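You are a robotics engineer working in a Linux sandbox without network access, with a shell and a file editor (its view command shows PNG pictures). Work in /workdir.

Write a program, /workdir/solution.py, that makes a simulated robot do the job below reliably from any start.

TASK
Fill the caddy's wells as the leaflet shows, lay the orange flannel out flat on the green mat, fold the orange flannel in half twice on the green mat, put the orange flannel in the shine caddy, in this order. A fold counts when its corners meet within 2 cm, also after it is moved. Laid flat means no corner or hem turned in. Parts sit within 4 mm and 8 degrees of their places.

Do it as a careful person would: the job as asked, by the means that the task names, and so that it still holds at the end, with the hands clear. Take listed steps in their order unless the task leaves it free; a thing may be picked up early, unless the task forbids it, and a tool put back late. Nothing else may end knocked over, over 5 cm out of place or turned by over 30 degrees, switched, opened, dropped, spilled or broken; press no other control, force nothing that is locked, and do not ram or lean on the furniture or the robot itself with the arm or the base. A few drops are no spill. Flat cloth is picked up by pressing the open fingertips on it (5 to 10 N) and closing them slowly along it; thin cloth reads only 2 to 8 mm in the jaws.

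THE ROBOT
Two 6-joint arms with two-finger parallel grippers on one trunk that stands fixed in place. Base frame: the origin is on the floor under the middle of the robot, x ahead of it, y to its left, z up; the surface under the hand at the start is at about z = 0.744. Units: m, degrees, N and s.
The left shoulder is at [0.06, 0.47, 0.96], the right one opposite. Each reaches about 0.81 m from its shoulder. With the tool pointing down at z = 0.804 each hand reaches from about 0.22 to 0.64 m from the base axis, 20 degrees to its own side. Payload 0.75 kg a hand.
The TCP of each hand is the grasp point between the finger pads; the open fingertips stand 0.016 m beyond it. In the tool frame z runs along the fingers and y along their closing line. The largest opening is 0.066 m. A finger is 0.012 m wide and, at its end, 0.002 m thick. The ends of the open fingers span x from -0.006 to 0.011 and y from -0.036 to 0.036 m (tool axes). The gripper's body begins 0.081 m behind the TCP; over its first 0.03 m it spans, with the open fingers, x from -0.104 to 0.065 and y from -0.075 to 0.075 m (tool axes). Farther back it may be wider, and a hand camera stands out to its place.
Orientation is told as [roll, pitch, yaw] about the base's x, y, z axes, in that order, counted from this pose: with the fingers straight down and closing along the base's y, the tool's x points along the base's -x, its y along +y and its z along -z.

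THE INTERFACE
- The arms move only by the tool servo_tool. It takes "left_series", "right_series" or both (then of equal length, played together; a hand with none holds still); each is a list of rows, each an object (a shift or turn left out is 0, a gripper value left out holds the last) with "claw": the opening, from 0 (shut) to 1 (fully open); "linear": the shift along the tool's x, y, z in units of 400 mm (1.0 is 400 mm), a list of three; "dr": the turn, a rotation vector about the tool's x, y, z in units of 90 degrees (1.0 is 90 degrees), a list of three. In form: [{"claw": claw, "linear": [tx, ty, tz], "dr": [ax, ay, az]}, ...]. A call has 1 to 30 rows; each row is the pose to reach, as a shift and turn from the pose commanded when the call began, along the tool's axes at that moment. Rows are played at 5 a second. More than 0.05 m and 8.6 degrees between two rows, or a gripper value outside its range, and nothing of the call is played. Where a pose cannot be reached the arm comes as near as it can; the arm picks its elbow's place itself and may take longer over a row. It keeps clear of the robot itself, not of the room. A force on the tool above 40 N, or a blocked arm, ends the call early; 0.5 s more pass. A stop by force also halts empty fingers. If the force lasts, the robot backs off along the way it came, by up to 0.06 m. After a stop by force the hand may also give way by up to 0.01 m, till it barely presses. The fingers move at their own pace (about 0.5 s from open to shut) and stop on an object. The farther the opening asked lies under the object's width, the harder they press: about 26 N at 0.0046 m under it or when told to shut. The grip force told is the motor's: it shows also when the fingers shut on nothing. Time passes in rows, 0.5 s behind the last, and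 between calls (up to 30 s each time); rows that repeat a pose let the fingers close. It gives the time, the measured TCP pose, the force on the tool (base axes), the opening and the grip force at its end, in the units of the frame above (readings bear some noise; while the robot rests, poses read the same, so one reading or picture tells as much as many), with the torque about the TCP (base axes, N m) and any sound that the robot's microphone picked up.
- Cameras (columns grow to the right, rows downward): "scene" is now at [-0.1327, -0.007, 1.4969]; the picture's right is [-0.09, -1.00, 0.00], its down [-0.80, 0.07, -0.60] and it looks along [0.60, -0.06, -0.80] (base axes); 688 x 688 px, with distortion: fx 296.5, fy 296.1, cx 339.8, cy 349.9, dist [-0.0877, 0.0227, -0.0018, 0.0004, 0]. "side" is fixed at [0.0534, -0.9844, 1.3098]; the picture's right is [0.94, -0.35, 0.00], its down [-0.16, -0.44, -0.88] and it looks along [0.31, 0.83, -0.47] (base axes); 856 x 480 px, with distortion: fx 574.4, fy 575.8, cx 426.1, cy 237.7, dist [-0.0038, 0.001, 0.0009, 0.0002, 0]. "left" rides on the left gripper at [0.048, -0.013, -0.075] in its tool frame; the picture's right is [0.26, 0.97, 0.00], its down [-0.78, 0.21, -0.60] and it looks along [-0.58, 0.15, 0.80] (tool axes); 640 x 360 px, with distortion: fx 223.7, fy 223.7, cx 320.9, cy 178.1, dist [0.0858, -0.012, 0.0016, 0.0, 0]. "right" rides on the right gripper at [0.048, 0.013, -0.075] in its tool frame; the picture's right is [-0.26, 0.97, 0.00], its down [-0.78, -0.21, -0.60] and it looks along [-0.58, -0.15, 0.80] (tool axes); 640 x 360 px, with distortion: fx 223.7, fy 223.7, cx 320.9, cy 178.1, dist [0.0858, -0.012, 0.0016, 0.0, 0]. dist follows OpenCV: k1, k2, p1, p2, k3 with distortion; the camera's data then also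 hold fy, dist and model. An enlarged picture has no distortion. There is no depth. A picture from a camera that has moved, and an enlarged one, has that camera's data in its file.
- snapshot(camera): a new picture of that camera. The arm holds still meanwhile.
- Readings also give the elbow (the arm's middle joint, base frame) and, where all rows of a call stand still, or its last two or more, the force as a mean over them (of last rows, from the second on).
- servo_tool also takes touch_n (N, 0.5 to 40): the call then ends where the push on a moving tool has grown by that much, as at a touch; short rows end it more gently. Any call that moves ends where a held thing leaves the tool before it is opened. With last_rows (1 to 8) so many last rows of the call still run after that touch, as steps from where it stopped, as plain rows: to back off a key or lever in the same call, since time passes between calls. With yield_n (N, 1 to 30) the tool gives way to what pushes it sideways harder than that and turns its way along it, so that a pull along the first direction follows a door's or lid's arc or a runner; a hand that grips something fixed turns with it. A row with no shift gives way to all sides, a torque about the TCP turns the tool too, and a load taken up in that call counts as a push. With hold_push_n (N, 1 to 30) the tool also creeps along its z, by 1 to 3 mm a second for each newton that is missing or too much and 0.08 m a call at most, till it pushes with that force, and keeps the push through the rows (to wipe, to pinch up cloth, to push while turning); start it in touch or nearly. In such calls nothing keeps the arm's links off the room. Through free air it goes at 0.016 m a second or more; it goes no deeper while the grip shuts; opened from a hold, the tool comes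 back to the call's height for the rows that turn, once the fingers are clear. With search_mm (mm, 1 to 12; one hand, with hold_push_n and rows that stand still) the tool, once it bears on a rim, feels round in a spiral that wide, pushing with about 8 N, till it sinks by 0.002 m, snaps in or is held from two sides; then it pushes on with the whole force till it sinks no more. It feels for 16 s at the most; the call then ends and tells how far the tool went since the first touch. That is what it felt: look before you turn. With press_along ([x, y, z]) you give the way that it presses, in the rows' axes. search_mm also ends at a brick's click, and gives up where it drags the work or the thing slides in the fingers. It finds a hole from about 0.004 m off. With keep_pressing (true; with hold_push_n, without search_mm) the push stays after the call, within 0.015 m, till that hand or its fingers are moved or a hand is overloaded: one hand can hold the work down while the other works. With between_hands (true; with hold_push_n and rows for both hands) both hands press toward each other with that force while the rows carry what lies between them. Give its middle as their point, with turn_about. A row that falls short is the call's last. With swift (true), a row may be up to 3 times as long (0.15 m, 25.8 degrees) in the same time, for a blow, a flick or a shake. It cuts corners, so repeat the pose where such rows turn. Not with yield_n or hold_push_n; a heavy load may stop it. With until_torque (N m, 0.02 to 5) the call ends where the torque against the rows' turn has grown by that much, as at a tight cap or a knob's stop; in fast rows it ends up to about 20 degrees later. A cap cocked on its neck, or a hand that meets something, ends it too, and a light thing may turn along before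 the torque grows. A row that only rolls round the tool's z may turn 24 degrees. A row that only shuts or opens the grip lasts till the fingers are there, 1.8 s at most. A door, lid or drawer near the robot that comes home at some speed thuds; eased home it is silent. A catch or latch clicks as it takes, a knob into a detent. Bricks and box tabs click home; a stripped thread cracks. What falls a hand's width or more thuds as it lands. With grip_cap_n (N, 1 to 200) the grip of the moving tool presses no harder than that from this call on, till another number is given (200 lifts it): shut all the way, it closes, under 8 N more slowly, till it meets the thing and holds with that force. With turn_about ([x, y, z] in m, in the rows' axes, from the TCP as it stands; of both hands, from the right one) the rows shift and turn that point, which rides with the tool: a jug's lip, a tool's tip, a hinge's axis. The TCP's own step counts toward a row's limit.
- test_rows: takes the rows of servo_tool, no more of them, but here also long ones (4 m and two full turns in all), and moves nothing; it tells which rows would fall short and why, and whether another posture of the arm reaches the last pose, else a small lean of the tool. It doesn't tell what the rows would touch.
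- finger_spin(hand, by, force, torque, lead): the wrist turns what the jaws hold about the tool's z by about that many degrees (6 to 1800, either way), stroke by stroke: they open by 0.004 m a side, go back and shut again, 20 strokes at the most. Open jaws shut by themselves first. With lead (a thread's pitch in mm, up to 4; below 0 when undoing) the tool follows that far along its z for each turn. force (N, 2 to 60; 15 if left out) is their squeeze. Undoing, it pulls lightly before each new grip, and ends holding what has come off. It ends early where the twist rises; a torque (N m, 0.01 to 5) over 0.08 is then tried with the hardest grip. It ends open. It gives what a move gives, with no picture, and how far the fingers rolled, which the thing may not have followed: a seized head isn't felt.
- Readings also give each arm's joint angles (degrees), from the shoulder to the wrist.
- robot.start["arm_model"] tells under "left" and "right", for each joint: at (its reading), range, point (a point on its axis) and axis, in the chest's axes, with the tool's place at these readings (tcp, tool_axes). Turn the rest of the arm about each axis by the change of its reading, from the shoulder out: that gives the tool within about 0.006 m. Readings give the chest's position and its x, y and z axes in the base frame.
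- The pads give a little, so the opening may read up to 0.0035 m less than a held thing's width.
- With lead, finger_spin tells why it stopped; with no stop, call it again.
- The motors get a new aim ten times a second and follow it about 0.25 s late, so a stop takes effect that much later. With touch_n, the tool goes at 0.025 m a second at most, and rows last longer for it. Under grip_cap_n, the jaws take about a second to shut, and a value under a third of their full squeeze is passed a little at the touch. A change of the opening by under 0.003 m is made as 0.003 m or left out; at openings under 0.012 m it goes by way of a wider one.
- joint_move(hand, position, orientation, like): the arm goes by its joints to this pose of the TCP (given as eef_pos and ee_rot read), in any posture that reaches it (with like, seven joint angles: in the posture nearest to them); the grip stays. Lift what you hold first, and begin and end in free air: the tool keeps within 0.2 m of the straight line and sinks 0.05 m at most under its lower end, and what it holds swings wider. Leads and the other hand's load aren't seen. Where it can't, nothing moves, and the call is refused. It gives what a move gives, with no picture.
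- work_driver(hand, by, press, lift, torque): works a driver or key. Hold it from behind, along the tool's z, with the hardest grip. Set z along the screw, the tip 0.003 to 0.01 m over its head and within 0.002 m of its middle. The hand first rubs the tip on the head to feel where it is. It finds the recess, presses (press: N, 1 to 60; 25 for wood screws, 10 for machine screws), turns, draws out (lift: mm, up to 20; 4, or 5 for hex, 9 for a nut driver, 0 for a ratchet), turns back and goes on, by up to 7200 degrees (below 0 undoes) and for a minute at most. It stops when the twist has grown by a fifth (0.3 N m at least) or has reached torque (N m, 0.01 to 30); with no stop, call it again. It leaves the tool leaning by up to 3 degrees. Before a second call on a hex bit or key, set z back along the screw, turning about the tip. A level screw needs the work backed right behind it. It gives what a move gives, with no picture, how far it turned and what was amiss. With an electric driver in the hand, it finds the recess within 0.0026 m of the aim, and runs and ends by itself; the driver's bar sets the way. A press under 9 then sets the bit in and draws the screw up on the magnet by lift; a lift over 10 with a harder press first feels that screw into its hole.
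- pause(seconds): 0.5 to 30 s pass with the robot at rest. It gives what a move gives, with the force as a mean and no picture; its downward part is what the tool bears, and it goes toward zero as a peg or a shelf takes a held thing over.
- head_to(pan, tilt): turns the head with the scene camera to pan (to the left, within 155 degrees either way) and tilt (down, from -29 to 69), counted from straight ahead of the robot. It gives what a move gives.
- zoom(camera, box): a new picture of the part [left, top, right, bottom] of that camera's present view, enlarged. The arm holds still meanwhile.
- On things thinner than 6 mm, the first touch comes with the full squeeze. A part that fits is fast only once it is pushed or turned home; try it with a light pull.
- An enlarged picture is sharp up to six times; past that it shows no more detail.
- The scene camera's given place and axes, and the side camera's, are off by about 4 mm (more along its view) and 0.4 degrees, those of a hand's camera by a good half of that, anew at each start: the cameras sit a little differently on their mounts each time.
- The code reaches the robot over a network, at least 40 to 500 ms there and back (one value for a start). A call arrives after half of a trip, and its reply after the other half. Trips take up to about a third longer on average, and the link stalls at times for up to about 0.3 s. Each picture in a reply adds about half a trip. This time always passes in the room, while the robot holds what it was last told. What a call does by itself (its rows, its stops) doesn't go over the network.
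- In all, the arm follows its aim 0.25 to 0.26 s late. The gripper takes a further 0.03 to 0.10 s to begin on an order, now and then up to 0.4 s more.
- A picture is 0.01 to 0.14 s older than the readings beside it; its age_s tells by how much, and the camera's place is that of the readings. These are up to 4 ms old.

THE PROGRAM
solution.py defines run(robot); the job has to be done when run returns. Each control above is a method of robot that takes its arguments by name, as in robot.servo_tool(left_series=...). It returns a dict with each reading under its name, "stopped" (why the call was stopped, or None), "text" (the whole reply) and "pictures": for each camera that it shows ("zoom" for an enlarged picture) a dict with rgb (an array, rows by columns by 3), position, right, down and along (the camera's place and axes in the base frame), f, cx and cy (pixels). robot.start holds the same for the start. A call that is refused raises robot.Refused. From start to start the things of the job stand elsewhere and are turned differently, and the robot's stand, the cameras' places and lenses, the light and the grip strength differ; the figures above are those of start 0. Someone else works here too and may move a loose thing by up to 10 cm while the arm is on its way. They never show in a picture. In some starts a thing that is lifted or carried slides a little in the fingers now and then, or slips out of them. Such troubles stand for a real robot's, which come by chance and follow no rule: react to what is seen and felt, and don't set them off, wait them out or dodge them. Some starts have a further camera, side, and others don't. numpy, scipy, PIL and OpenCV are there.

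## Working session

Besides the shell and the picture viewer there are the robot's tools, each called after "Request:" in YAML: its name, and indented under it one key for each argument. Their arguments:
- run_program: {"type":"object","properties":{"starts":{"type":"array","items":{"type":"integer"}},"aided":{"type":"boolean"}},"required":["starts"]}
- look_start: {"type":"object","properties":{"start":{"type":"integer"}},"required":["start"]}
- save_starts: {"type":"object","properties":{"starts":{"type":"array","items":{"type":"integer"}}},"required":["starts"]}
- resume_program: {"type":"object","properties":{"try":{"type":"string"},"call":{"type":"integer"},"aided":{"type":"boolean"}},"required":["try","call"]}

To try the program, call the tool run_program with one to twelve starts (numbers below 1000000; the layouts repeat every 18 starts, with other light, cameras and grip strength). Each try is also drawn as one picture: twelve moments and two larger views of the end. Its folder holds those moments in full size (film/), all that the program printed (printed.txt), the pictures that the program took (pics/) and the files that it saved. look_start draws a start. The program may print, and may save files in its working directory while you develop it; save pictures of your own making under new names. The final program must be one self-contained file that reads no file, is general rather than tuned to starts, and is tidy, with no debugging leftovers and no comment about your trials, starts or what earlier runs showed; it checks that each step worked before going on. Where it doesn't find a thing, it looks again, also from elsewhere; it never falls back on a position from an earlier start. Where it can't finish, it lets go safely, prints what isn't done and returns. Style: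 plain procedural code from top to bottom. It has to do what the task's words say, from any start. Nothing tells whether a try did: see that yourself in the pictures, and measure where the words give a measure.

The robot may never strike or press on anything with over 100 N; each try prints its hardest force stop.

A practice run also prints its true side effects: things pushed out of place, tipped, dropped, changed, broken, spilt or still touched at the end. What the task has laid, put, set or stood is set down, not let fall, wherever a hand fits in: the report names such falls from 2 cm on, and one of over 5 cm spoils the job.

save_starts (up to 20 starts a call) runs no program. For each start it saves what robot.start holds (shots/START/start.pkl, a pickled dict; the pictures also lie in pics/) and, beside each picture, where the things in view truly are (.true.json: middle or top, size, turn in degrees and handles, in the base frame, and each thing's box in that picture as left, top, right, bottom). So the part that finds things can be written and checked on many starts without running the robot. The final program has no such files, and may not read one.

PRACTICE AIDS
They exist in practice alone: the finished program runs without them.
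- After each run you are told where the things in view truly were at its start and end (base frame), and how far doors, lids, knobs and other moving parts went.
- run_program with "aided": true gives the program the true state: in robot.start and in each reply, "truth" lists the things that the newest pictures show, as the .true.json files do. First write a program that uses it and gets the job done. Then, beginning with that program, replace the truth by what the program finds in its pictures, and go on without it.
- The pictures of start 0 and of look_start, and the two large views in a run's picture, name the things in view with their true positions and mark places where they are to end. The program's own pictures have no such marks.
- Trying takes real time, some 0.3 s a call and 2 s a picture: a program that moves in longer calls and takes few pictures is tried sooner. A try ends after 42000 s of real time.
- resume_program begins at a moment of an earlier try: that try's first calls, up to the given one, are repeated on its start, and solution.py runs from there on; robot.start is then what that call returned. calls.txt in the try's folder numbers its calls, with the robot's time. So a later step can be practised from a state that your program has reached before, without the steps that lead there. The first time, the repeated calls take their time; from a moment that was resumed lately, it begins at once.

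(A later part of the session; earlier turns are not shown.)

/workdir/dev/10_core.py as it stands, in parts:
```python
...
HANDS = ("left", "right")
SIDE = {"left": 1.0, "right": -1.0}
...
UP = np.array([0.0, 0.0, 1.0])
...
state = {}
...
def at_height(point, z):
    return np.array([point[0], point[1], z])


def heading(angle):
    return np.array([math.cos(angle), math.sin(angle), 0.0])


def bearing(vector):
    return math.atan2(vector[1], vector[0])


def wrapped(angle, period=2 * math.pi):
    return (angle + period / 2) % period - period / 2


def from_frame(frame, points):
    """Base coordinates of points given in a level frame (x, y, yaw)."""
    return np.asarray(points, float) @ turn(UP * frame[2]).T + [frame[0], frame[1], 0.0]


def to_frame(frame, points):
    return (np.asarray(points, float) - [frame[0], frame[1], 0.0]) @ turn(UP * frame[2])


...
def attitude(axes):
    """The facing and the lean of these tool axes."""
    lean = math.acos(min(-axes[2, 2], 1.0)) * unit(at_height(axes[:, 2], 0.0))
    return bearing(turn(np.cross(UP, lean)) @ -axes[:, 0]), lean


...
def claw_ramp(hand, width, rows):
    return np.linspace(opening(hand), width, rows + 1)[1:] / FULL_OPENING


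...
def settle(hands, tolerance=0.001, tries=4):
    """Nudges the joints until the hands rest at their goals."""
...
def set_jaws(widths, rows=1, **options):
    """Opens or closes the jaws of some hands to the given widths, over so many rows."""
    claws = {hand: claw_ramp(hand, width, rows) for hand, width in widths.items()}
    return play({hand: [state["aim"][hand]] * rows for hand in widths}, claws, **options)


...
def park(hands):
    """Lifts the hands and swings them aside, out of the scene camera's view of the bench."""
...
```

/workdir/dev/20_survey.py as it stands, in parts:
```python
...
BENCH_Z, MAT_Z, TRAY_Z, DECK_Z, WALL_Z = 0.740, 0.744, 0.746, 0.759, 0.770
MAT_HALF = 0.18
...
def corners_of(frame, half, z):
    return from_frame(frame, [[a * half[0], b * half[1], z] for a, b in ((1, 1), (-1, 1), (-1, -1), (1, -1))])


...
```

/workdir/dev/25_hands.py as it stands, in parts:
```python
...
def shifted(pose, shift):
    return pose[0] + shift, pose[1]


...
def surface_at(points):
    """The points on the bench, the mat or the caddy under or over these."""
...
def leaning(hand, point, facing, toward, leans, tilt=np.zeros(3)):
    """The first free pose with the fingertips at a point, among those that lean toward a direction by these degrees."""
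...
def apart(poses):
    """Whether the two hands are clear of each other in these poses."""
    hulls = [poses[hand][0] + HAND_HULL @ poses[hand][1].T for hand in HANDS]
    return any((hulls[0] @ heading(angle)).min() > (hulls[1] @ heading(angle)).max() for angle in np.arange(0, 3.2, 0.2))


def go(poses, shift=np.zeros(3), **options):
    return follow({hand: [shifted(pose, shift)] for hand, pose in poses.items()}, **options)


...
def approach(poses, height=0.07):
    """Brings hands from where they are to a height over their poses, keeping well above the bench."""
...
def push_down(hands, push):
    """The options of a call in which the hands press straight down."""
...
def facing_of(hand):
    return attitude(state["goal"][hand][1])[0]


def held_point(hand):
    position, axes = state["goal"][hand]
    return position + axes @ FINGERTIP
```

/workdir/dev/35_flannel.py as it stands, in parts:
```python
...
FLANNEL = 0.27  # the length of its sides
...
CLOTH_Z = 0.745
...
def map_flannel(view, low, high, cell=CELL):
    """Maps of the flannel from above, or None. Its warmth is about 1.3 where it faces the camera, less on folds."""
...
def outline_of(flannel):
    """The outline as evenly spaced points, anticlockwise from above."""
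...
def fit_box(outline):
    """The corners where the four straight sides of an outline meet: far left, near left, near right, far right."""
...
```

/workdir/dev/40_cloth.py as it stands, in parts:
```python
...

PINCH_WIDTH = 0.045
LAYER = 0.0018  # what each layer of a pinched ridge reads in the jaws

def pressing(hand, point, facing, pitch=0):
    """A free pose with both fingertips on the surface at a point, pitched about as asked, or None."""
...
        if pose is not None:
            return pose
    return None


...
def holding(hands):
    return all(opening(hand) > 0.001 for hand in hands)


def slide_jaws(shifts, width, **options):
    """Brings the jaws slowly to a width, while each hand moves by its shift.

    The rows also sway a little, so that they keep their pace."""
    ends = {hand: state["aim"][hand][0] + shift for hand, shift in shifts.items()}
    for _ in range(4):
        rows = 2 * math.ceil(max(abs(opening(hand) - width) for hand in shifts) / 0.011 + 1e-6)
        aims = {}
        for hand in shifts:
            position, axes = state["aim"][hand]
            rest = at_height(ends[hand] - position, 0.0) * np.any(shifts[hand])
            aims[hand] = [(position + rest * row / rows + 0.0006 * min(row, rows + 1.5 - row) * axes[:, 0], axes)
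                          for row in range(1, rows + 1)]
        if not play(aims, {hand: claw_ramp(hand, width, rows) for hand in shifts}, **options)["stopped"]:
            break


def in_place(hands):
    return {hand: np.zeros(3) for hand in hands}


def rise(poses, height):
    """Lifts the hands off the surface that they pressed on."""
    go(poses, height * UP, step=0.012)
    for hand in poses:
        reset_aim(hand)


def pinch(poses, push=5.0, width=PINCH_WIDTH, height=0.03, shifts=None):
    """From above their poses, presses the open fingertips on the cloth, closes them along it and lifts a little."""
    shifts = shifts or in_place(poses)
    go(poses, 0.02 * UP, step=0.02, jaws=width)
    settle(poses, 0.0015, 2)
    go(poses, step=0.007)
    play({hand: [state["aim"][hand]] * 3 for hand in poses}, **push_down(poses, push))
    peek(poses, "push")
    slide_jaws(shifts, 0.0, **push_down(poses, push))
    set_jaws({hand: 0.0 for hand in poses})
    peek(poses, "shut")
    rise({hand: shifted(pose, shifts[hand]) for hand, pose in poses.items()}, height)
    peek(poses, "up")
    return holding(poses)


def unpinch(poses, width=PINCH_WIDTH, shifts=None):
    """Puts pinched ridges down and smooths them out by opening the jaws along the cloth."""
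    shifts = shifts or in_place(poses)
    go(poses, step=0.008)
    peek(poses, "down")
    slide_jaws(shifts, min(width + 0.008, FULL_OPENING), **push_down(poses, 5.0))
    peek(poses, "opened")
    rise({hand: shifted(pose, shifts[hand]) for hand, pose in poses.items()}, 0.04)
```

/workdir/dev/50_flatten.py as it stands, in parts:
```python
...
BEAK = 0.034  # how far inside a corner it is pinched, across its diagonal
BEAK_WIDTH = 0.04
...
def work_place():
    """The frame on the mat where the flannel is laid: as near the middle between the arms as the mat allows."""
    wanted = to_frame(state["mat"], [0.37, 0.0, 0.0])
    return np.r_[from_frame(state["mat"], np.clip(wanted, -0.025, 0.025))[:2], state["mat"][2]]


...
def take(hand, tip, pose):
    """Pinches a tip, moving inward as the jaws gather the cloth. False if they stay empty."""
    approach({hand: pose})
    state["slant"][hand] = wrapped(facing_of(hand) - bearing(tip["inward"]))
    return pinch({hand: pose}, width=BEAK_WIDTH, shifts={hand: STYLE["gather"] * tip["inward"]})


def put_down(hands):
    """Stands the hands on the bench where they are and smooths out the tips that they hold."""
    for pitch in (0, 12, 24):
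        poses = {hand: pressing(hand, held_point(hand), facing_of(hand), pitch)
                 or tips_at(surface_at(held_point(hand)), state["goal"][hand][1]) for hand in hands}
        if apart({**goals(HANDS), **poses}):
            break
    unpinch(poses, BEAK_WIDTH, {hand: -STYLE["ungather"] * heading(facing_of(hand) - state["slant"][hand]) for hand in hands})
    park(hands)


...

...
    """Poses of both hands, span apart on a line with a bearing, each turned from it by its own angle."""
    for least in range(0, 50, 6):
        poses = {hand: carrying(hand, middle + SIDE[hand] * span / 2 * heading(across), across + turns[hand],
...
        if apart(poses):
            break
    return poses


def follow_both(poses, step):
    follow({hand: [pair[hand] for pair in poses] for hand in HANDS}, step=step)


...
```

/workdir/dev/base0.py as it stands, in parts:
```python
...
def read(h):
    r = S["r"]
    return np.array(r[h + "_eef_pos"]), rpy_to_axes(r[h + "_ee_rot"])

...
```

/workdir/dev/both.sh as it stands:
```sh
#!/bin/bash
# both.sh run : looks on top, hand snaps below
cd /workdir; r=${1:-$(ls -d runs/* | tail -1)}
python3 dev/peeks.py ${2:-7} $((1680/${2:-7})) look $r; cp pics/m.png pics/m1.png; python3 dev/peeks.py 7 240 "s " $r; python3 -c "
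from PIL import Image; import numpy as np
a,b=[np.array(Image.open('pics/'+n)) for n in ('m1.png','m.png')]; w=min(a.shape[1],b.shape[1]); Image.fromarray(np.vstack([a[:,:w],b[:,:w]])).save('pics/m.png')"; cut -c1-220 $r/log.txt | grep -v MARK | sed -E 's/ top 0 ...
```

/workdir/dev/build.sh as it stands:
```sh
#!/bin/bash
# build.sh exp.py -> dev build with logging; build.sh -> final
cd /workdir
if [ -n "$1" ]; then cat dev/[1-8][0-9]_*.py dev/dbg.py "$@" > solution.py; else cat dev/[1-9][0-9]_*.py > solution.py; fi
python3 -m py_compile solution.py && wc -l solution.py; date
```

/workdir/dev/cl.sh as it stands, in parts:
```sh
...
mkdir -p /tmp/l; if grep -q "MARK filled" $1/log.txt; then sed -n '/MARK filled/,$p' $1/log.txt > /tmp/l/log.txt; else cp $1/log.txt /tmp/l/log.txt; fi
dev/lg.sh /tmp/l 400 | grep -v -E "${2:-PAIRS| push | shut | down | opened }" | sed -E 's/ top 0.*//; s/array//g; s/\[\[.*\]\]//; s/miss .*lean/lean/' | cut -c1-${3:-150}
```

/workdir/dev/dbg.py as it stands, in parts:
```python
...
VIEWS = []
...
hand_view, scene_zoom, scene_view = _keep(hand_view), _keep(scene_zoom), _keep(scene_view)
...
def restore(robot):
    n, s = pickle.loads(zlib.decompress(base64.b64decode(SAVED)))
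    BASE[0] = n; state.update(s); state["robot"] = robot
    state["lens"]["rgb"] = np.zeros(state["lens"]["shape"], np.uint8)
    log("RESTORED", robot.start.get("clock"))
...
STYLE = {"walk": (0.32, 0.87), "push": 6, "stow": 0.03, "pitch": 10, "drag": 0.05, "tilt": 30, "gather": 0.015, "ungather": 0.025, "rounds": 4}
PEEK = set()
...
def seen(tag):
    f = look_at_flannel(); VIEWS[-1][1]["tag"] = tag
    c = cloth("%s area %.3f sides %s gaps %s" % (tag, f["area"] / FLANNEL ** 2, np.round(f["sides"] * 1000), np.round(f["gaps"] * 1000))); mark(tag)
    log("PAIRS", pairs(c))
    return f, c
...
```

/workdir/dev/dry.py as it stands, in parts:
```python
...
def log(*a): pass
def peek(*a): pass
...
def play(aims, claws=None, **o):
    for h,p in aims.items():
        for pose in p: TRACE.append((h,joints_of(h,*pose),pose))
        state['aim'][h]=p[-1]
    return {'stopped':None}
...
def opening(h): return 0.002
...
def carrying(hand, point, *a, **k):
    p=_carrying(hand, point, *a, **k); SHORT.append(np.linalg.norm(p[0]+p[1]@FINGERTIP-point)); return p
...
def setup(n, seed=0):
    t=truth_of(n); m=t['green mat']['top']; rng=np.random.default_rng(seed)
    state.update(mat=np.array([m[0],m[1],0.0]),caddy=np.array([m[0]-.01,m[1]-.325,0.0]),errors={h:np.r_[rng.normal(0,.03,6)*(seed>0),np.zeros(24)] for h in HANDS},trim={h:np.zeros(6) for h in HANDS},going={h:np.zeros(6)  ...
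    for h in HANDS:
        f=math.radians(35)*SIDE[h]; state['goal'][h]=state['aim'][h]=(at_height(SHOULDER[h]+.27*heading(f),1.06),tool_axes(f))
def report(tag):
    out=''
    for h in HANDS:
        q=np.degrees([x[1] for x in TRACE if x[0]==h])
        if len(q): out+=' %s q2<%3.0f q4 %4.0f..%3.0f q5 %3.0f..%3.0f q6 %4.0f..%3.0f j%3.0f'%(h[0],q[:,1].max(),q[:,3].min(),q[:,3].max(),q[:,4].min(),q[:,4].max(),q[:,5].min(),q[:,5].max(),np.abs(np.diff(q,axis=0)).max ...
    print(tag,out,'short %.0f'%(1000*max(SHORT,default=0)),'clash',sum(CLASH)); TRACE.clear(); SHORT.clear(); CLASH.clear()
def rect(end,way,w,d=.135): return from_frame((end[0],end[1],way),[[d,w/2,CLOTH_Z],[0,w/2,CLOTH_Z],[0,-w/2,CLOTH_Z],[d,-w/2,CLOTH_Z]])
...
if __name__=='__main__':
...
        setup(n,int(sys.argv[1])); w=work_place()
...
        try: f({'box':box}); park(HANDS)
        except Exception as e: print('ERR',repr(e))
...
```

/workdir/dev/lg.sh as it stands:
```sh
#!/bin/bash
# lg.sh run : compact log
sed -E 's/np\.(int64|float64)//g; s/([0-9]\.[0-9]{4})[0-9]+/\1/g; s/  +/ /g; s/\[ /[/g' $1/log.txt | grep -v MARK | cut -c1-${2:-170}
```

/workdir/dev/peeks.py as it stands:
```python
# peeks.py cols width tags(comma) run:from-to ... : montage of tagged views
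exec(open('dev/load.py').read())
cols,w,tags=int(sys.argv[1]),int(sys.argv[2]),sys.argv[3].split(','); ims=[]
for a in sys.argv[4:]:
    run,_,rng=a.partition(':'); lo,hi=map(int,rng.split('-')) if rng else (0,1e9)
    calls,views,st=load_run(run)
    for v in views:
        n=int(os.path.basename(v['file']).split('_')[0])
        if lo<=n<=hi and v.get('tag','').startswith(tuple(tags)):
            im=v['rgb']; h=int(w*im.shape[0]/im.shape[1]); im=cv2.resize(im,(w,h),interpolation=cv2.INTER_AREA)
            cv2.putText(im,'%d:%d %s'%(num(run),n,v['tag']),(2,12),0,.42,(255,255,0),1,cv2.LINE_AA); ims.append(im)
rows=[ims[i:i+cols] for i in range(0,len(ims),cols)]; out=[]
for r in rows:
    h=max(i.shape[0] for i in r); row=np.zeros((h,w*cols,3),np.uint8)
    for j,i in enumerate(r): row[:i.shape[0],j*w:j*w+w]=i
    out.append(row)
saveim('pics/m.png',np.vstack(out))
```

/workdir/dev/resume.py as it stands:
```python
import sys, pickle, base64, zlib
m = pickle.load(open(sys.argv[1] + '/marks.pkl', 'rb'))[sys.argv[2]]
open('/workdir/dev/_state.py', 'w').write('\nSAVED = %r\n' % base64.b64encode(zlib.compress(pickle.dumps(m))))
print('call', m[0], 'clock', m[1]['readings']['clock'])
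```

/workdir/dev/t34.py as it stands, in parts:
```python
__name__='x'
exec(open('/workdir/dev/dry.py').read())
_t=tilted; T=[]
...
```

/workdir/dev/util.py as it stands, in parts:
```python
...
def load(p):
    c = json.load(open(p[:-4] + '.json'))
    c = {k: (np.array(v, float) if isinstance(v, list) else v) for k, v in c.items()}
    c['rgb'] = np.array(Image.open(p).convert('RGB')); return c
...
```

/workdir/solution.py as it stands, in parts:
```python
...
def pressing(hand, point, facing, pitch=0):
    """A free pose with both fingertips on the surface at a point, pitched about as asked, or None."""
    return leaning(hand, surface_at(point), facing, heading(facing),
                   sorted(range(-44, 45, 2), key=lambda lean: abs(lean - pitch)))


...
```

Request:
resume_program:
  try: "035_start12"
  call: 411
  aided: true

```text
start 12: the program ran to its end; ended at 829 s after 55 calls; force stops 0; side effects: none; picture: runs/038_start12/film.png
truly, at the start (base frame, m): wax tin middle [0.24, 0.217, 0.753], turned 143.0 degrees; dauber middle [0.265, 0.424, 0.779], turned 169.0 degrees; cream jar middle [0.317, 0.267, 0.764], turned -90.0 degrees; edge dye bottle middle [0.333, 0.174, 0.777], turned -100.0 degrees; orange flannel middle [0.496, 0.279, 0.756], its own corners [[0.525, 0.268, 0.741], [0.498, 0.177, 0.741], [0.547, 0.194, 0.744], [0.43, 0.31, 0.741]], 29% lying open; green mat top [0.395, -0.085, 0.744], turned -90.0 degrees; caddy top [0.425, -0.41, 0.746], turned -90.0 degrees; steel shank middle [0.33, 0.523, 0.76], turned 0.0 degrees; heel dowel middle [0.423, 0.525, 0.769], turned 0.0 degrees; heel dowel middle [0.468, 0.525, 0.769], turned 0.0 degrees; cork filler middle [0.397, 0.586, 0.76], turned 0.0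 degrees; rubber top piece middle [0.294, 0.585, 0.762], turned 0.0 degrees
truly, at the end (base frame, m): wax tin middle [0.28, -0.327, 0.759], turned 19.0 degrees; dauber middle [0.28, -0.39, 0.785], turned 131.0 degrees; cream jar middle [0.279, -0.447, 0.77], turned 111.0 degrees; edge dye bottle middle [0.279, -0.505, 0.783], turned 118.0 degrees; orange flannel middle [0.4, -0.064, 0.749], its own corners [[0.472, 0.061, 0.75], [0.48, 0.033, 0.749], [0.459, -0.196, 0.745], [0.47, -0.176, 0.748]], 49% lying open; green mat top [0.395, -0.085, 0.744], turned -90.0 degrees; caddy top [0.424, -0.41, 0.746], turned -90.0 degrees; rubber top piece middle [0.294, 0.585, 0.762], turned 0.0 degrees; dark heel lift middle [0.294, 0.673, 0.761], turned 0.0 degrees; cork filler middle [0.397, 0.586, 0.76], turned 0.0 degrees; dark heel lift middle [0.394, 0.673, 0.761], turned 0.0 degrees; steel shank middle [0.33, 0.523, 0.76], turned 0.0 degrees; parts board middle [0.395, 0.665, 0.756], turned -90.0 degrees; heel dowel middle [0.423, 0.525, 0.769], turned 0.0 degrees; leather sole middle [0.395, 0.773, 0.768], turned 0.0 degrees; heel dowel middle [0.468, 0.525, 0.769], turned 0.0 degrees
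```

```bash
cd /workdir && r=$(ls -d runs/* | tail -1) && dev/both.sh $r 7 >/dev/null; dev/lg.sh $r 250 | grep -v -E "PAIRS|opened| up " | sed -E 's/ top 0.*//; s/miss .*lean/lean/; s/area.*gaps//'
```

```text
411 t729 RESTORED 729.2
413 t729 CLOTH look  [2. 5. 2. 7.] 0.52 [[0.455, 0.084, 0.749], [0.46, 0.077, 0.75], [0.444, -0.199, 0.749], [0.455, -0.188, 0.748]]
413 t729 CLOTH 0.52 [[0.455, 0.084, 0.749], [0.46, 0.077, 0.75], [0.444, -0.199, 0.749], [0.455, -0.188, 0.748]]
418 t739 push right [0.439 -0.1091 0.7483] lean 0 Fz 14.1 w 0.0454 0.6
420 t744 shut right [0.4421 -0.1092 0.7482] lean 0 Fz 14.0 w 0.0032 33.1
423 t746 TRIAL hem 10 w 0.0032 tips [0.4397 -0.1121 0.7759]
423 t746 CLOTH 0.44 [[0.465, 0.065, 0.748], [0.474, 0.048, 0.747], [0.463, -0.174, 0.745], [0.448, -0.162, 0.745]]
430 t759 CLOTH look 1  [3. 16. 14. 2.] 0.48 [[0.464, 0.066, 0.748], [0.473, 0.05, 0.747], [0.462, -0.191, 0.745], [0.465, -0.164, 0.746]]
430 t759 CLOTH 0.48 [[0.464, 0.066, 0.748], [0.473, 0.05, 0.747], [0.462, -0.191, 0.745], [0.465, -0.164, 0.746]]
435 t769 push right [0.4526 -0. 0.7491] lean 10 Fz 16.0 w 0.0452 1.2
437 t779 shut right [0.4586 0.0014 0.749 ] lean 10 Fz 18.7 w 0.0036 33.1
440 t781 TRIAL hem 18 w 0.0036 tips [0.45 -0.0072 0.7733]
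440 t781 CLOTH 0.45 [[0.481, 0.036, 0.746], [0.477, 0.014, 0.75], [0.462, -0.194, 0.746], [0.47, -0.173, 0.747]]
447 t794 CLOTH look 1  [2. 18. 15. 5.] 0.48 [[0.47, 0.058, 0.75], [0.474, 0.041, 0.752], [0.462, -0.194, 0.745], [0.47, -0.172, 0.747]]
447 t794 CLOTH 0.48 [[0.47, 0.058, 0.75], [0.474, 0.041, 0.752], [0.462, -0.194, 0.745], [0.47, -0.172, 0.747]]
453 t806 push right [0.4547 -0.0584 0.7482] lean 0 Fz 23.2 w 0.0451 1.7
454 t810 STOPPED servo_tool stopped in row 6 (right hand): the held thing left the tool; the commanded pose is now the measured one
456 t813 shut right [0.4748 -0.0402 0.7483] lean 4 Fz 25.9 w 0.0058 32.7
459 t816 TRIAL hem 28 w 0.0054 tips [0.4498 -0.0633 0.7726]
459 t816 CLOTH 0.44 [[0.487, 0.041, 0.75], [0.493, 0.01, 0.745], [0.48, -0.168, 0.745], [0.486, -0.144, 0.748]]
466 t828 CLOTH look 1  [1. 16. 14. 8.] 0.49 [[0.472, 0.061, 0.75], [0.48, 0.033, 0.749], [0.459, -0.196, 0.745], [0.47, -0.176, 0.748]]
```

View /workdir/pics/m.png

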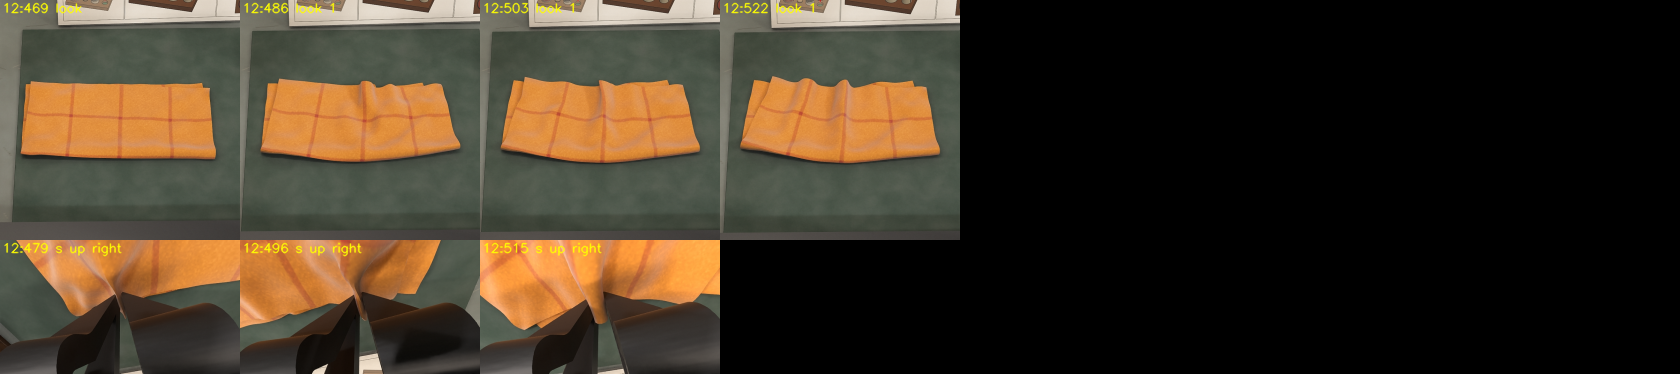

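```bash
cd /workdir && cp dev/60_fold.py dev/old_fold2.py
python3 - <<'E'
s=open('dev/40_cloth.py').read()
s=s.replace('''    return leaning(hand, surface_at(point), facing, heading(facing),
                   sorted(range(-44, 45, 2), key=lambda lean: abs(lean - pitch)))
''','''    for lean in sorted(range(-44, 45, 2), key=lambda lean: abs(lean - pitch)):
        heel = 0.008 * abs(math.sin(math.radians(lean)))
        pose = leaning(hand, surface_at(point) + heel * UP, facing, heading(facing), [lean])
        if pose is not None:
            return pose
    return None
''')
open('dev/40_cloth.py','w').write(s)
s=open('dev/50_flatten.py').read()
a=s.index('def side_by_side'); b=s.index('def follow_both')
s=s[:a]+'''def side_by_side(middle, across, span, turns, pitch=0):
    """Poses of both hands, span apart on a line with a bearing, each turned from it by its own angle."""
    for least in range(0, 50, 6):
        poses = {hand: carrying(hand, middle + SIDE[hand] * span / 2 * heading(across), across + turns[hand],
                                pitch * heading(across + turns[hand]), least) for hand in HANDS}
        if apart(poses):
            break
    return poses


'''+s[b:]
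open('dev/50_flatten.py','w').write(s)
E
cat > dev/60_fold.py <<'E'


# ---------------------------------------------------------------- folding

SECOND_WAY = math.radians(45)  # the direction from the corners of the folded flannel to its second fold


def first_way():
    """The direction from the corners of the doubled flannel to its fold, such that both hands can reach one end."""
    return math.copysign(math.radians(35), -state["mat"][1])


def fold_place(x, y, way, width):
    """The frame at the middle of the hems of a folded flannel that lies on the mat, as near to x and y as it can."""
    cloth = corners_of((0, 0, way - state["mat"][2]), (FLANNEL / 4, width / 2), 0.0)
    room = MAT_HALF - 0.012 - np.abs(cloth).max(0)
    middle = from_frame(state["mat"], np.clip(to_frame(state["mat"], [x, y, 0.0]), -room, room))
    return np.r_[(middle - FLANNEL / 4 * heading(way))[:2], way]


def rear_corners(box, way):
    """The two corners that lie farthest back from a direction, by the hands on whose side they are."""
    rear = sorted(box, key=lambda corner: corner @ heading(way))[:2]
    return dict(zip(HANDS, sorted(rear, key=lambda corner: corner @ heading(way - math.pi / 2))))


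def line_of(points):
    """The middle, bearing and length of the line from the right hand's point to the left hand's."""
    line = at_height(points["left"] - points["right"], 0.0)
    return (points["left"] + points["right"]) / 2, bearing(line), np.linalg.norm(line)


def free_corners(place, width):
    """The corners of the end that has been laid down at a place, or None if they are not spread there."""
    region = corners_of(np.r_[from_frame(place, [0.04, 0, 0])[:2], place[2]], (0.09, width / 2 + 0.04), CLOTH_Z)
    flannel = map_flannel(scene_zoom(region), region.min(0), region.max(0))
    VIEWS[-1][1]["tag"] = "look free"
    if flannel is None:
        return None
    along = to_frame(place, flannel["grid"])[..., 0]
    flannel["mask"] &= along < along[flannel["mask"]].min() + 0.075
    outline = outline_of(flannel)
    corners = rear_corners(fit_box(outline), place[2])
    gap = max(np.linalg.norm(outline - corner, axis=1).min() for corner in corners.values())
    log("FREE", [to_frame(place, c)[:2] for c in corners.values()], "gap %.3f" % gap, "true", to_frame(place, cloth())[:, :2].ravel())
    return corners


def fold(flannel, way, place, depth, jaws, pitch):
    """Folds the flannel by the two corners at its rear end, as seen along a way.

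    It is lifted by them, its free half is laid down at the place, and they are brought back onto the free corners."""
    corners = rear_corners(flannel["box"], way)
    _, across, width = line_of(corners)
    turns = {hand: -math.pi / 2 - SIDE[hand] * math.pi / 4 for hand in HANDS}
    inward = {hand: heading(across + turns[hand]) for hand in HANDS}
    poses = {hand: pressing(hand, corners[hand] + depth * inward[hand], bearing(inward[hand]), pitch) for hand in HANDS}
    approach(poses)
    if not pinch(poses, STYLE["push"], jaws, shifts={hand: STYLE["gather"] * inward[hand] for hand in HANDS}):
        return False
    middle, across, span = line_of({hand: held_point(hand) for hand in HANDS})
    inset, last = (width - span) / 2, place[2] + math.pi / 2
    length = FLANNEL - inset
    start = from_frame(place, [-0.05, 0.0, MAT_Z + length + 0.035])
    lifted = middle + 0.1 * heading(way)
    follow_both([side_by_side(at_height(lifted, MAT_Z + 0.17), across, span, turns, pitch)]
                + [side_by_side(at_height(lifted + share * (start - lifted), start[2]), across + share * wrapped(last - across),
                                span, turns, pitch) for share in np.linspace(0, 1, 5)], 0.025)
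    peek(HANDS, "hang")
    follow_both([side_by_side(from_frame(place, [ahead, 0.0, MAT_Z + length - drop]), last, span, turns, pitch)
                 for ahead, drop in ((0.02, 0.015), (0.09, 0.06), (0.15, 0.11), (0.16, 0.135))], 0.02)
    corners = free_corners(place, width)
    if corners is None or not holding(HANDS):
        return False
    middle, across, _ = line_of(corners)
    follow_both([side_by_side(at_height(middle, MAT_Z + height) + (inset + ahead) * heading(across - math.pi / 2), across,
                              span, turns, pitch) for ahead, height in ((0.09, 0.09), (0.04, 0.05), (0.01, 0.025), (0.0, 0.016))], 0.014)
    settle(HANDS, 0.0015, 2)
    peek(HANDS, "laid")
    poses = {hand: pressing(hand, held_point(hand), facing_of(hand), pitch) for hand in HANDS}
    unpinch(poses, jaws, {hand: -STYLE["ungather"] * heading(facing_of(hand)) for hand in HANDS})
    return True


def first_fold(flannel):
    return fold(flannel, state["mat"][2], fold_place(0.41, 0.0, first_way(), FLANNEL), BEAK, BEAK_WIDTH, 0)


def second_fold(flannel):
    way = first_way() - math.copysign(math.pi / 2, first_way())
    return fold(flannel, way, fold_place(0.38, -0.05, SECOND_WAY, FLANNEL / 2), 0.024, 0.056, 40)
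E
python3 - <<'E'
s=open('/workdir/dev/dry.py').read()
s=s[:s.index("if __name__")]+'''def free_corners(place,width): return {h:from_frame(place,[0,SIDE[h]*width/2,CLOTH_Z]) for h in HANDS}
_pr=pressing; PIT=[]
def pressing(hand,point,facing,pitch=0):
    p=_pr(hand,point,facing,pitch); PIT.append(None if p is None else round(np.degrees(attitude(p[1])[1])@heading(facing))); return p
if __name__=='__main__':
  for k,f in enumerate((first_fold,second_fold)):
    for n in (0,1,3,6,11,5,14,16):
        setup(n,int(sys.argv[1])); w=work_place()
        box=[rect(w-[.135,0,0],0,.27,.27),rect(fold_place(.41,0,first_way(),.27),first_way(),.27)][k]
        try: f({'box':box}); park(HANDS)
        except Exception as e: print('ERR',repr(e))
        report('%s %2d %s'%(f.__name__[:1],n,PIT)); PIT.clear()
'''
open('/workdir/dev/dry.py','w').write(s)
E
python3 dev/dry.py 0 | sed 's/  */ /g'
```

```text
f 0 [0, 0, 4, 0] l q2< 73 q4 -0.. 4 q5 52.. 93 q6 -61.. 0 j 8 r q2< 54 q4 -1.. 0 q5 31.. 89 q6 -49.. 7 j 7 short 0 clash 0
f 1 [0, 0, 14, 0] l q2< 73 q4 -0.. 14 q5 58.. 89 q6 -61.. 0 j 8 r q2< 67 q4 -0.. 0 q5 37.. 96 q6 -52.. 0 j 10 short 0 clash 0
f 3 [0, 0, 0, 0] l q2< 64 q4 -0.. 1 q5 44.. 94 q6 -59.. 0 j 8 r q2< 62 q4 -1.. 0 q5 36.. 89 q6 -44.. 6 j 8 short 0 clash 0
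f 6 [0, 0, 0, 0] l q2< 56 q4 -0.. 1 q5 37.. 89 q6 -57.. 0 j 8 r q2< 66 q4 -1.. 0 q5 40.. 89 q6 -39.. 10 j 6 short 0 clash 0
f 11 [0, 0, 0, 0] l q2< 67 q4 -0.. 1 q5 42.. 89 q6 -11.. 38 j 7 r q2< 54 q4 -1.. 0 q5 36.. 89 q6 -0.. 57 j 8 short 0 clash 0
f 5 [0, 0, 0, 0] l q2< 67 q4 -0.. 1 q5 37.. 89 q6 -7.. 42 j 10 r q2< 60 q4 -1.. 0 q5 41.. 89 q6 -0.. 59 j 7 short 0 clash 0
f 14 [0, 0, 0, 0] l q2< 59 q4 -0.. 1 q5 34.. 89 q6 -13.. 39 j 7 r q2< 58 q4 -1.. 0 q5 39.. 89 q6 -0.. 62 j 7 short 0 clash 0
f 16 [0, 0, 0, 0] l q2< 70 q4 -0.. 1 q5 48.. 89 q6 -6.. 41 j 8 r q2< 58 q4 -1.. 1 q5 40.. 89 q6 -3.. 52 j 7 short 0 clash 0
s 0 [40, 40, 40, 40] l q2< 69 q4 -60.. 48 q5 38.. 89 q6 -104..103 j 12 r q2< 55 q4 -53.. 79 q5 33.. 89 q6 -129..123 j 15 short 0 clash 0
s 1 [40, 40, 40, 40] l q2< 72 q4 -53.. 47 q5 44.. 89 q6 -100.. 97 j 11 r q2< 60 q4 -54.. 70 q5 35.. 89 q6 -121..117 j 14 short 0 clash 0
s 3 [40, 40, 40, 40] l q2< 67 q4 -64.. 49 q5 38.. 89 q6 -106..113 j 13 r q2< 62 q4 -49.. 79 q5 32.. 89 q6 -127..116 j 15 short 0 clash 0
s 6 [40, 40, 40, 40] l q2< 67 q4 -67.. 49 q5 39.. 89 q6 -106..122 j 14 r q2< 71 q4 -45.. 79 q5 32.. 89 q6 -127..108 j 15 short 0 clash 0
s 11 [34, 40, 40, 40] l q2< 74 q4 -0.. 49 q5 50.. 91 q6 -106.. 0 j 8 r q2< 54 q4 -0.. 79 q5 32.. 89 q6 -127.. 0 j 13 short 0 clash 0
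s 5 [40, 40, 40, 40] l q2< 65 q4 -0.. 53 q5 45.. 91 q6 -113.. 0 j 10 r q2< 60 q4 -0.. 77 q5 31.. 89 q6 -120.. 0 j 14 short 0 clash 0
s 14 [20, 40, 40, 40] l q2< 61 q4 -0.. 53 q5 45.. 91 q6 -113.. 0 j 10 r q2< 60 q4 -0.. 77 q5 31.. 89 q6 -121.. 0 j 14 short 0 clash 0
ERR TypeError("'NoneType' object is not subscriptable")
s 16 [None, 40] short 0 clash 0
```

```bash
cd /workdir && cat > dev/e22.py <<'E'

@guarded
def run(robot):
    restore(robot)
    f, c = seen("look")
    PEEK.update(["up", "hang", "laid"])
    first_fold(f); park(HANDS)
    f, c = seen("look fold1")
    PEEK.update(["push"])
    second_fold(f); park(HANDS)
    f, c = seen("look fold2")
E
cat > dev/fl.sh <<'E'
#!/bin/bash
# fl.sh run : fold log with corners
cd /workdir; r=${1:-$(ls -d runs/* | tail -1)}; dev/lg.sh $r 300 | grep -v -E "${2:-opened| up }" | sed -E 's/ top 0.*//; s/miss .*lean/lean/; s/array//g; s/area.*sides//'
E
chmod +x dev/fl.sh; python3 dev/resume.py runs/034_start12 "look round3" && dev/build.sh dev/_state.py dev/e22.py
```

```text
call 388 clock 677.9
1975 solution.py
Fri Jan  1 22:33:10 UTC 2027
```

Request:
resume_program:
  try: "034_start12"
  call: 388
  aided: true

```text
start 12: the program ran to its end; ended at 702 s after 17 calls; force stops 0; side effects: flannel is still touched; picture: runs/039_start12/film.png
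truly, at the start (base frame, m): wax tin middle [0.24, 0.217, 0.753], turned 143.0 degrees; dauber middle [0.265, 0.424, 0.779], turned 169.0 degrees; cream jar middle [0.317, 0.267, 0.764], turned -90.0 degrees; edge dye bottle middle [0.333, 0.174, 0.777], turned -100.0 degrees; orange flannel middle [0.496, 0.279, 0.756], its own corners [[0.525, 0.268, 0.741], [0.498, 0.177, 0.741], [0.547, 0.194, 0.744], [0.43, 0.31, 0.741]], 29% lying open; green mat top [0.395, -0.085, 0.744], turned -90.0 degrees; caddy top [0.425, -0.41, 0.746], turned -90.0 degrees; steel shank middle [0.33, 0.523, 0.76], turned 0.0 degrees; heel dowel middle [0.423, 0.525, 0.769], turned 0.0 degrees; heel dowel middle [0.468, 0.525, 0.769], turned 0.0 degrees; cork filler middle [0.397, 0.586, 0.76], turned 0.0 degrees; rubber top piece middle [0.294, 0.585, 0.762], turned 0.0 degrees
truly, at the end (base frame, m): wax tin middle [0.28, -0.327, 0.759], turned 19.0 degrees; dauber middle [0.28, -0.39, 0.785], turned 131.0 degrees; cream jar middle [0.279, -0.447, 0.77], turned 111.0 degrees; edge dye bottle middle [0.279, -0.505, 0.783], turned 118.0 degrees; orange flannel middle [0.319, 0.631, 0.886], its own corners [[0.272, 0.601, 1.04], [0.251, 0.648, 0.824], [0.393, 0.541, 0.75], [0.343, 0.67, 0.814]], 16% lying open; green mat top [0.395, -0.085, 0.744], turned -90.0 degrees; caddy top [0.424, -0.41, 0.746], turned -90.0 degrees; rubber top piece middle [0.294, 0.585, 0.762], turned 0.0 degrees; dark heel lift middle [0.294, 0.673, 0.761], turned 0.0 degrees; dark heel lift middle [0.394, 0.673, 0.761], turned 0.0 degrees; cork filler middle [0.397, 0.586, 0.76], turned 0.0 degrees; steel shank middle [0.33, 0.523, 0.76], turned 0.0 degrees; parts board middle [0.395, 0.665, 0.756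], turned -90.0 degrees; heel dowel middle [0.422, 0.527, 0.769], turned 0.0 degrees; leather sole middle [0.395, 0.773, 0.768], turned 0.0 degrees; heel dowel middle [0.468, 0.525, 0.769], turned 0.0 degrees
 fold(flannel, way, fold_place(0.38, -0.05, SECOND_WAY, FLANNEL / 2), 0.024, 0.056, 40)
  File "solution.py", line 1836, in fold
    approach(poses)
    ~~~~~~~~^^^^^^^
  File "solution.py", line 903, in approach
    above = shifted(pose, height * UP)
  File "solution.py", line 828, in shifted
    return pose[0] + shift, pose[1]
           ~~~~^^^
TypeError: 'NoneType' object is not subscriptable
```

```bash
cd /workdir && r=$(ls -d runs/* | tail -1) && dev/both.sh $r 7 >/dev/null; dev/fl.sh $r
```

```text
388 t678 RESTORED 678.6
390 t678 CLOTH look  [272. 273. 277. 273.] gaps [1. 3. 1. 0.] 0.98 [[0.233, 0.078, 0.747], [0.505, 0.074, 0.746], [0.502, -0.201, 0.747], [0.227, -0.193, 0.745]]
390 t678 PAIRS [271. 272. 275. 275. 385. 388.]
395 t690 push left [0.2584 0.0591 0.7475] lean 0 Fz 10.7 w 0.0401 0.0
395 t690 push right [0.2558 -0.1644 0.7483] lean 0 Fz 6.6 w 0.0394 0.0
397 t693 shut left [0.2606 0.049 0.7478] lean 0 Fz 9.2 w 0.0027 5.8
397 t693 shut right [0.2625 -0.1566 0.7483] lean 0 Fz 10.8 w 0.0 3.5
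398 t694 REFUSED joint_move it found no way there; nothing moved
398 t694 REFUSED joint_move it found no way there; nothing moved
403 t701 CLOTH look fold1  [0.2468 0.2204 0.1921 0.1503]
403 t701 PAIRS [97. 150. 192. 220. 247. 320.]
403 t701 Traceback (most recent call last):
 File "solution.py", line 1918, in run
 f(robot)
 ~^^^^^^^
 File "solution.py", line 1974, in run
 second_fold(f); park(HANDS)
 ~~~~~~~~~~~^^^
 File "solution.py", line 1869, in second_fold
 return fold(flannel, way, fold_place(0.38, -0.05, SECOND_WAY, FLANNEL / 2), 0.024, 0.056, 40)
 File "solution.py", line 1836, in fold
 approach(poses)
 ~~~~~~~~^^^^^^^
 File "solution.py", line 903, in approach
 above = shifted(pose, height * UP)
 File "solution.py", line 828, in shifted
 return pose[0] + shift, pose[1]
 ~~~~^^^
TypeError: 'NoneType' object is not subscriptable
```

View /workdir/pics/m.png

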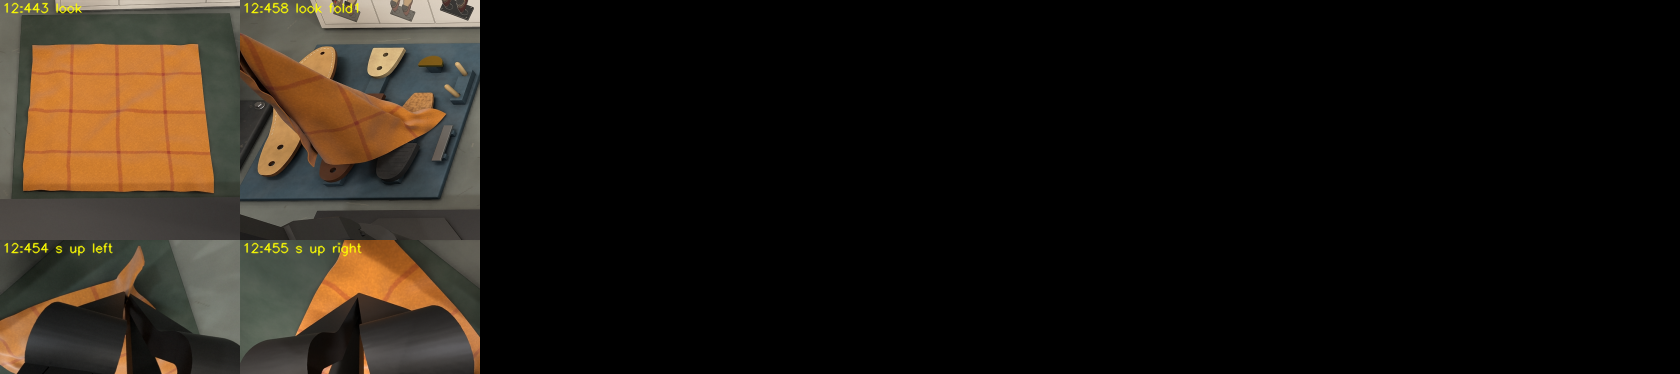

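```bash
cd /workdir && python3 - <<'E'
import pickle
calls,views,st=pickle.load(open('runs/039_start12/log.pkl','rb'))
for i,(n,a,r) in enumerate(calls[3:11],3):
    print(i,n,len(a.get('left_series',[])),{k:v for k,v in a.items() if 'series' not in k and k!='like'},r['clock'],r['left_eef_pos'],r['left_wrist_force'],r['right_eef_pos'],r['right_wrist_force'],r['right_grip_width'])
    t=r['text']; print('    ',t[:t.find('clock')][:260].replace('\n',' | '))
E
python3 - <<'E'
import pickle,glob,numpy as np
# all pinch closings so far: duration, force before, outcome
for run in sorted(glob.glob('/workdir/runs/03[3-9]_*')):
    try: calls,views,st=pickle.load(open(run+'/log.pkl','rb'))
    except Exception: continue
    out=[]
    for i,(n,a,r) in enumerate(calls):
        if n=='servo_tool' and a.get('hold_push_n'):
            for h in ('left','right'):
                s=a.get(h+'_series')
                if s and s[-1].get('claw',1)==0 and 'claw' in s[0]:
                    p=calls[i-1][2]; out.append('%s%.0fs F%.0f>%.0f w%.1f'%(h[0],r['clock']-p['clock'],p[h+'_wrist_force'][2],r[h+'_wrist_force'][2],1000*calls[min(i+1,len(calls)-1)][2][h+'_grip_width']))
    print(run[-11:],' | '.join(out))
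E
```

```text
3 servo_tool 3 {} 685.9 [0.2634, 0.0561, 0.7745] [1.8, -0.6, 3.4] [0.2551, -0.17, 0.777] [1.5, 1.2, 3.5] 0.0394
     
4 servo_tool 1 {} 686.9 [0.2652, 0.0547, 0.7767] [0.6, 0.5, -5.7] [0.2575, -0.1677, 0.7781] [-3.4, -4.4, 1.5] 0.0394
     
5 servo_tool 3 {} 688.4 [0.266, 0.0521, 0.7605] [1.4, -1.2, 7.2] [0.2597, -0.1646, 0.7628] [-2.2, -3.0, 14.3] 0.0394
     
6 servo_tool 3 {'hold_push_n': 6, 'press_along': [0.027483273030173245, -0.03856078395035771, 0.998878238648076]} 689.8 [0.266, 0.0521, 0.7604] [1.5, -0.9, 10.7] [0.2597, -0.1648, 0.7629] [-2.5, -1.8, 6.6] 0.0394
     
7 servo_tool 8 {'hold_push_n': 6, 'press_along': [0.027483273030173245, -0.03856078395035771, 0.998878238648076]} 692.2 [0.2679, 0.0422, 0.7605] [-6.0, 7.7, 9.4] [0.2662, -0.1571, 0.7629] [-5.8, -5.0, 10.3] 0.0
     
8 servo_tool 1 {} 693.1 [0.268, 0.0421, 0.7605] [-5.0, 7.1, 9.2] [0.2665, -0.1569, 0.7629] [-5.3, -4.5, 10.8] 0.0
     
9 servo_tool 3 {} 694.5 [0.2738, 0.0407, 0.7892] [-1.2, -0.3, -4.8] [0.2699, -0.1546, 0.7941] [-1.1, -0.4, -5.0] 0.0
     
/033_start1 l3s F8>9 w4.3 | l4s F9>8 w2.3 | r8s F7>9 w5.0 | r13s F8>7 w5.9
033_start12 l9s F8>7 w2.6 | l8s F4>9 w3.6 | r9s F8>8 w3.7 | r9s F8>8 w1.7
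/033_start9 l8s F9>8 w3.7 | l8s F8>8 w2.9 | r3s F8>8 w3.7 | r4s F7>9 w2.7
034_start12 l2s F8>8 w0.0 | l2s F10>8 w2.9 | r2s F8>7 w3.1 | l2s F8>6 w2.6 | r2s F6>8 w1.9 | l2s F8>7 w2.7 | r2s F2>11 w3.6
035_start12 l8s F9>9 w2.6 | r8s F8>9 w8.7 | r8s F9>8 w2.4 | r4s F10>9 w3.4Traceback (most recent call last):
  File "<stdin>", line 4, in <module>
KeyError: 'clock'
Traceback (most recent call last):
  File "<stdin>", line 12, in <module>
KeyError: 'clock'
```

```bash
cd /workdir && python3 - <<'E'
s=open('dev/40_cloth.py').read()
a=s.index('def slide_jaws'); b=s.index('def in_place')
s=s[:a]+'''def slide_jaws(shifts, width, **options):
    """Brings the jaws slowly to a width, while each hand moves by its shift."""
    ends = {hand: state["aim"][hand][0] + shift for hand, shift in shifts.items()}
    for _ in range(4):
        steps = math.ceil(max(abs(opening(hand) - width) for hand in shifts) / 0.0045 + 1e-6)
        aims = {}
        for hand in shifts:
            position, axes = state["aim"][hand]
            rest = at_height(ends[hand] - position, 0.0) * np.any(shifts[hand])
            aims[hand] = [(position + rest * share, axes) for share in np.linspace(0, 1, 2 * steps + 1)[1:]]
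        claws = {hand: np.repeat(claw_ramp(hand, width, steps), 2) for hand in shifts}
        if not play(aims, claws, **options)["stopped"]:
            break


'''+s[b:]
a=s.index('def pinch('); b=s.index('def unpinch')
s=s[:a]+'''def pinch(poses, shifts, width, push=6.0, height=0.025):
    """From above their poses, presses the open fingertips on the cloth, closes them along it and lifts a little.

    Each hand moves by its shift as the jaws gather the cloth. One that stays empty tries again, more firmly."""
    empty = poses
    for more in (0.0, 3.0):
        go(empty, 0.02 * UP, step=0.02, jaws=width)
        settle(empty, 0.0015, 2)
        go(empty, step=0.007)
        play({hand: [state["aim"][hand]] * 3 for hand in empty}, **push_down(empty, push + more))
        peek(empty, "push")
        slide_jaws({hand: shifts[hand] for hand in empty}, 0.0, **push_down(empty, push + more))
        set_jaws({hand: 0.0 for hand in empty})
        peek(empty, "shut")
        rise({hand: shifted(pose, shifts[hand]) for hand, pose in empty.items()}, height)
        peek(empty, "up")
        empty = {hand: pose for hand, pose in empty.items() if not holding([hand])}
        if not empty:
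            return True
    return False


'''+s[b:]
s=s.replace('''def unpinch(poses, width=PINCH_WIDTH, shifts=None):''','''def unpinch(poses, shifts, width):''').replace('''    shifts = shifts or in_place(poses)
    go(poses, step=0.008)''','''    go(poses, step=0.008)''')
a=s.index('def in_place'); b=s.index('def rise'); s=s[:a]+s[b:]
s=s.replace('PINCH_WIDTH = 0.045\n','')
open('dev/40_cloth.py','w').write(s)
s=open('dev/50_flatten.py').read()
s=s.replace('pinch({hand: pose}, width=BEAK_WIDTH, shifts={hand: STYLE["gather"] * tip["inward"]})','pinch({hand: pose}, {hand: STYLE["gather"] * tip["inward"]}, BEAK_WIDTH)')
s=s.replace('unpinch(poses, BEAK_WIDTH, {hand: -STYLE["ungather"] * heading(facing_of(hand) - state["slant"][hand]) for hand in hands})','unpinch(poses, {hand: -STYLE["ungather"] * heading(facing_of(hand) - state["slant"][hand]) for hand in hands}, BEAK_WIDTH)')
open('dev/50_flatten.py','w').write(s)
s=open('dev/60_fold.py').read()
s=s.replace('pinch(poses, STYLE["push"], jaws, shifts={hand: STYLE["gather"] * inward[hand] for hand in HANDS})','pinch(poses, {hand: STYLE["gather"] * inward[hand] for hand in HANDS}, jaws)')
s=s.replace('unpinch(poses, jaws, {hand: -STYLE["ungather"] * heading(facing_of(hand)) for hand in HANDS})','unpinch(poses, {hand: -STYLE["ungather"] * heading(facing_of(hand)) for hand in HANDS}, jaws)')
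open('dev/60_fold.py','w').write(s)
E
sed -i 's/    first_fold(f); park/    assert first_fold(f); park/; s/    second_fold(f); park/    assert second_fold(f); park/' dev/e22.py
dev/build.sh dev/_state.py dev/e22.py
```

```text
1973 solution.py
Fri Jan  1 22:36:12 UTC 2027
```

Request:
resume_program:
  try: "034_start12"
  call: 388
  aided: true

```text
start 12: the program ran to its end; ended at 793 s after 68 calls; force stops 0; side effects: flannel is still touched; picture: runs/040_start12/film.png
truly, at the start (base frame, m): wax tin middle [0.24, 0.217, 0.753], turned 143.0 degrees; dauber middle [0.265, 0.424, 0.779], turned 169.0 degrees; cream jar middle [0.317, 0.267, 0.764], turned -90.0 degrees; edge dye bottle middle [0.333, 0.174, 0.777], turned -100.0 degrees; orange flannel middle [0.496, 0.279, 0.756], its own corners [[0.525, 0.268, 0.741], [0.498, 0.177, 0.741], [0.547, 0.194, 0.744], [0.43, 0.31, 0.741]], 29% lying open; green mat top [0.395, -0.085, 0.744], turned -90.0 degrees; caddy top [0.425, -0.41, 0.746], turned -90.0 degrees; steel shank middle [0.33, 0.523, 0.76], turned 0.0 degrees; heel dowel middle [0.423, 0.525, 0.769], turned 0.0 degrees; heel dowel middle [0.468, 0.525, 0.769], turned 0.0 degrees; cork filler middle [0.397, 0.586, 0.76], turned 0.0 degrees; rubber top piece middle [0.294, 0.585, 0.762], turned 0.0 degrees
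truly, at the end (base frame, m): wax tin middle [0.28, -0.327, 0.759], turned 19.0 degrees; dauber middle [0.28, -0.39, 0.785], turned 131.0 degrees; cream jar middle [0.279, -0.447, 0.77], turned 111.0 degrees; edge dye bottle middle [0.279, -0.505, 0.783], turned 118.0 degrees; orange flannel middle [0.437, -0.031, 0.754], its own corners [[0.314, 0.067, 0.745], [0.304, 0.008, 0.749], [0.503, -0.18, 0.75], [0.446, -0.148, 0.758]], 48% lying open; green mat top [0.395, -0.085, 0.744], turned -90.0 degrees; caddy top [0.424, -0.41, 0.746], turned -90.0 degrees; leaflet middle [0.684, -0.172, 0.873], turned -89.0 degrees; heel dowel middle [0.423, 0.525, 0.769], turned 0.0 degrees; shine caddy middle [0.384, -0.41, 0.756], turned -90.0 degrees; steel shank middle [0.33, 0.523, 0.76], turned 0.0 degrees; heel dowel middle [0.468, 0.525, 0.769], turned 0.0 degrees
Traceback (most recent call last):
  File "solution.py", line 1916, in run
    f(robot)
    ~^^^^^^^
  File "solution.py", line 1972, in run
    assert second_fold(f); park(HANDS)
           ~~~~~~~~~~~^^^
AssertionError
```

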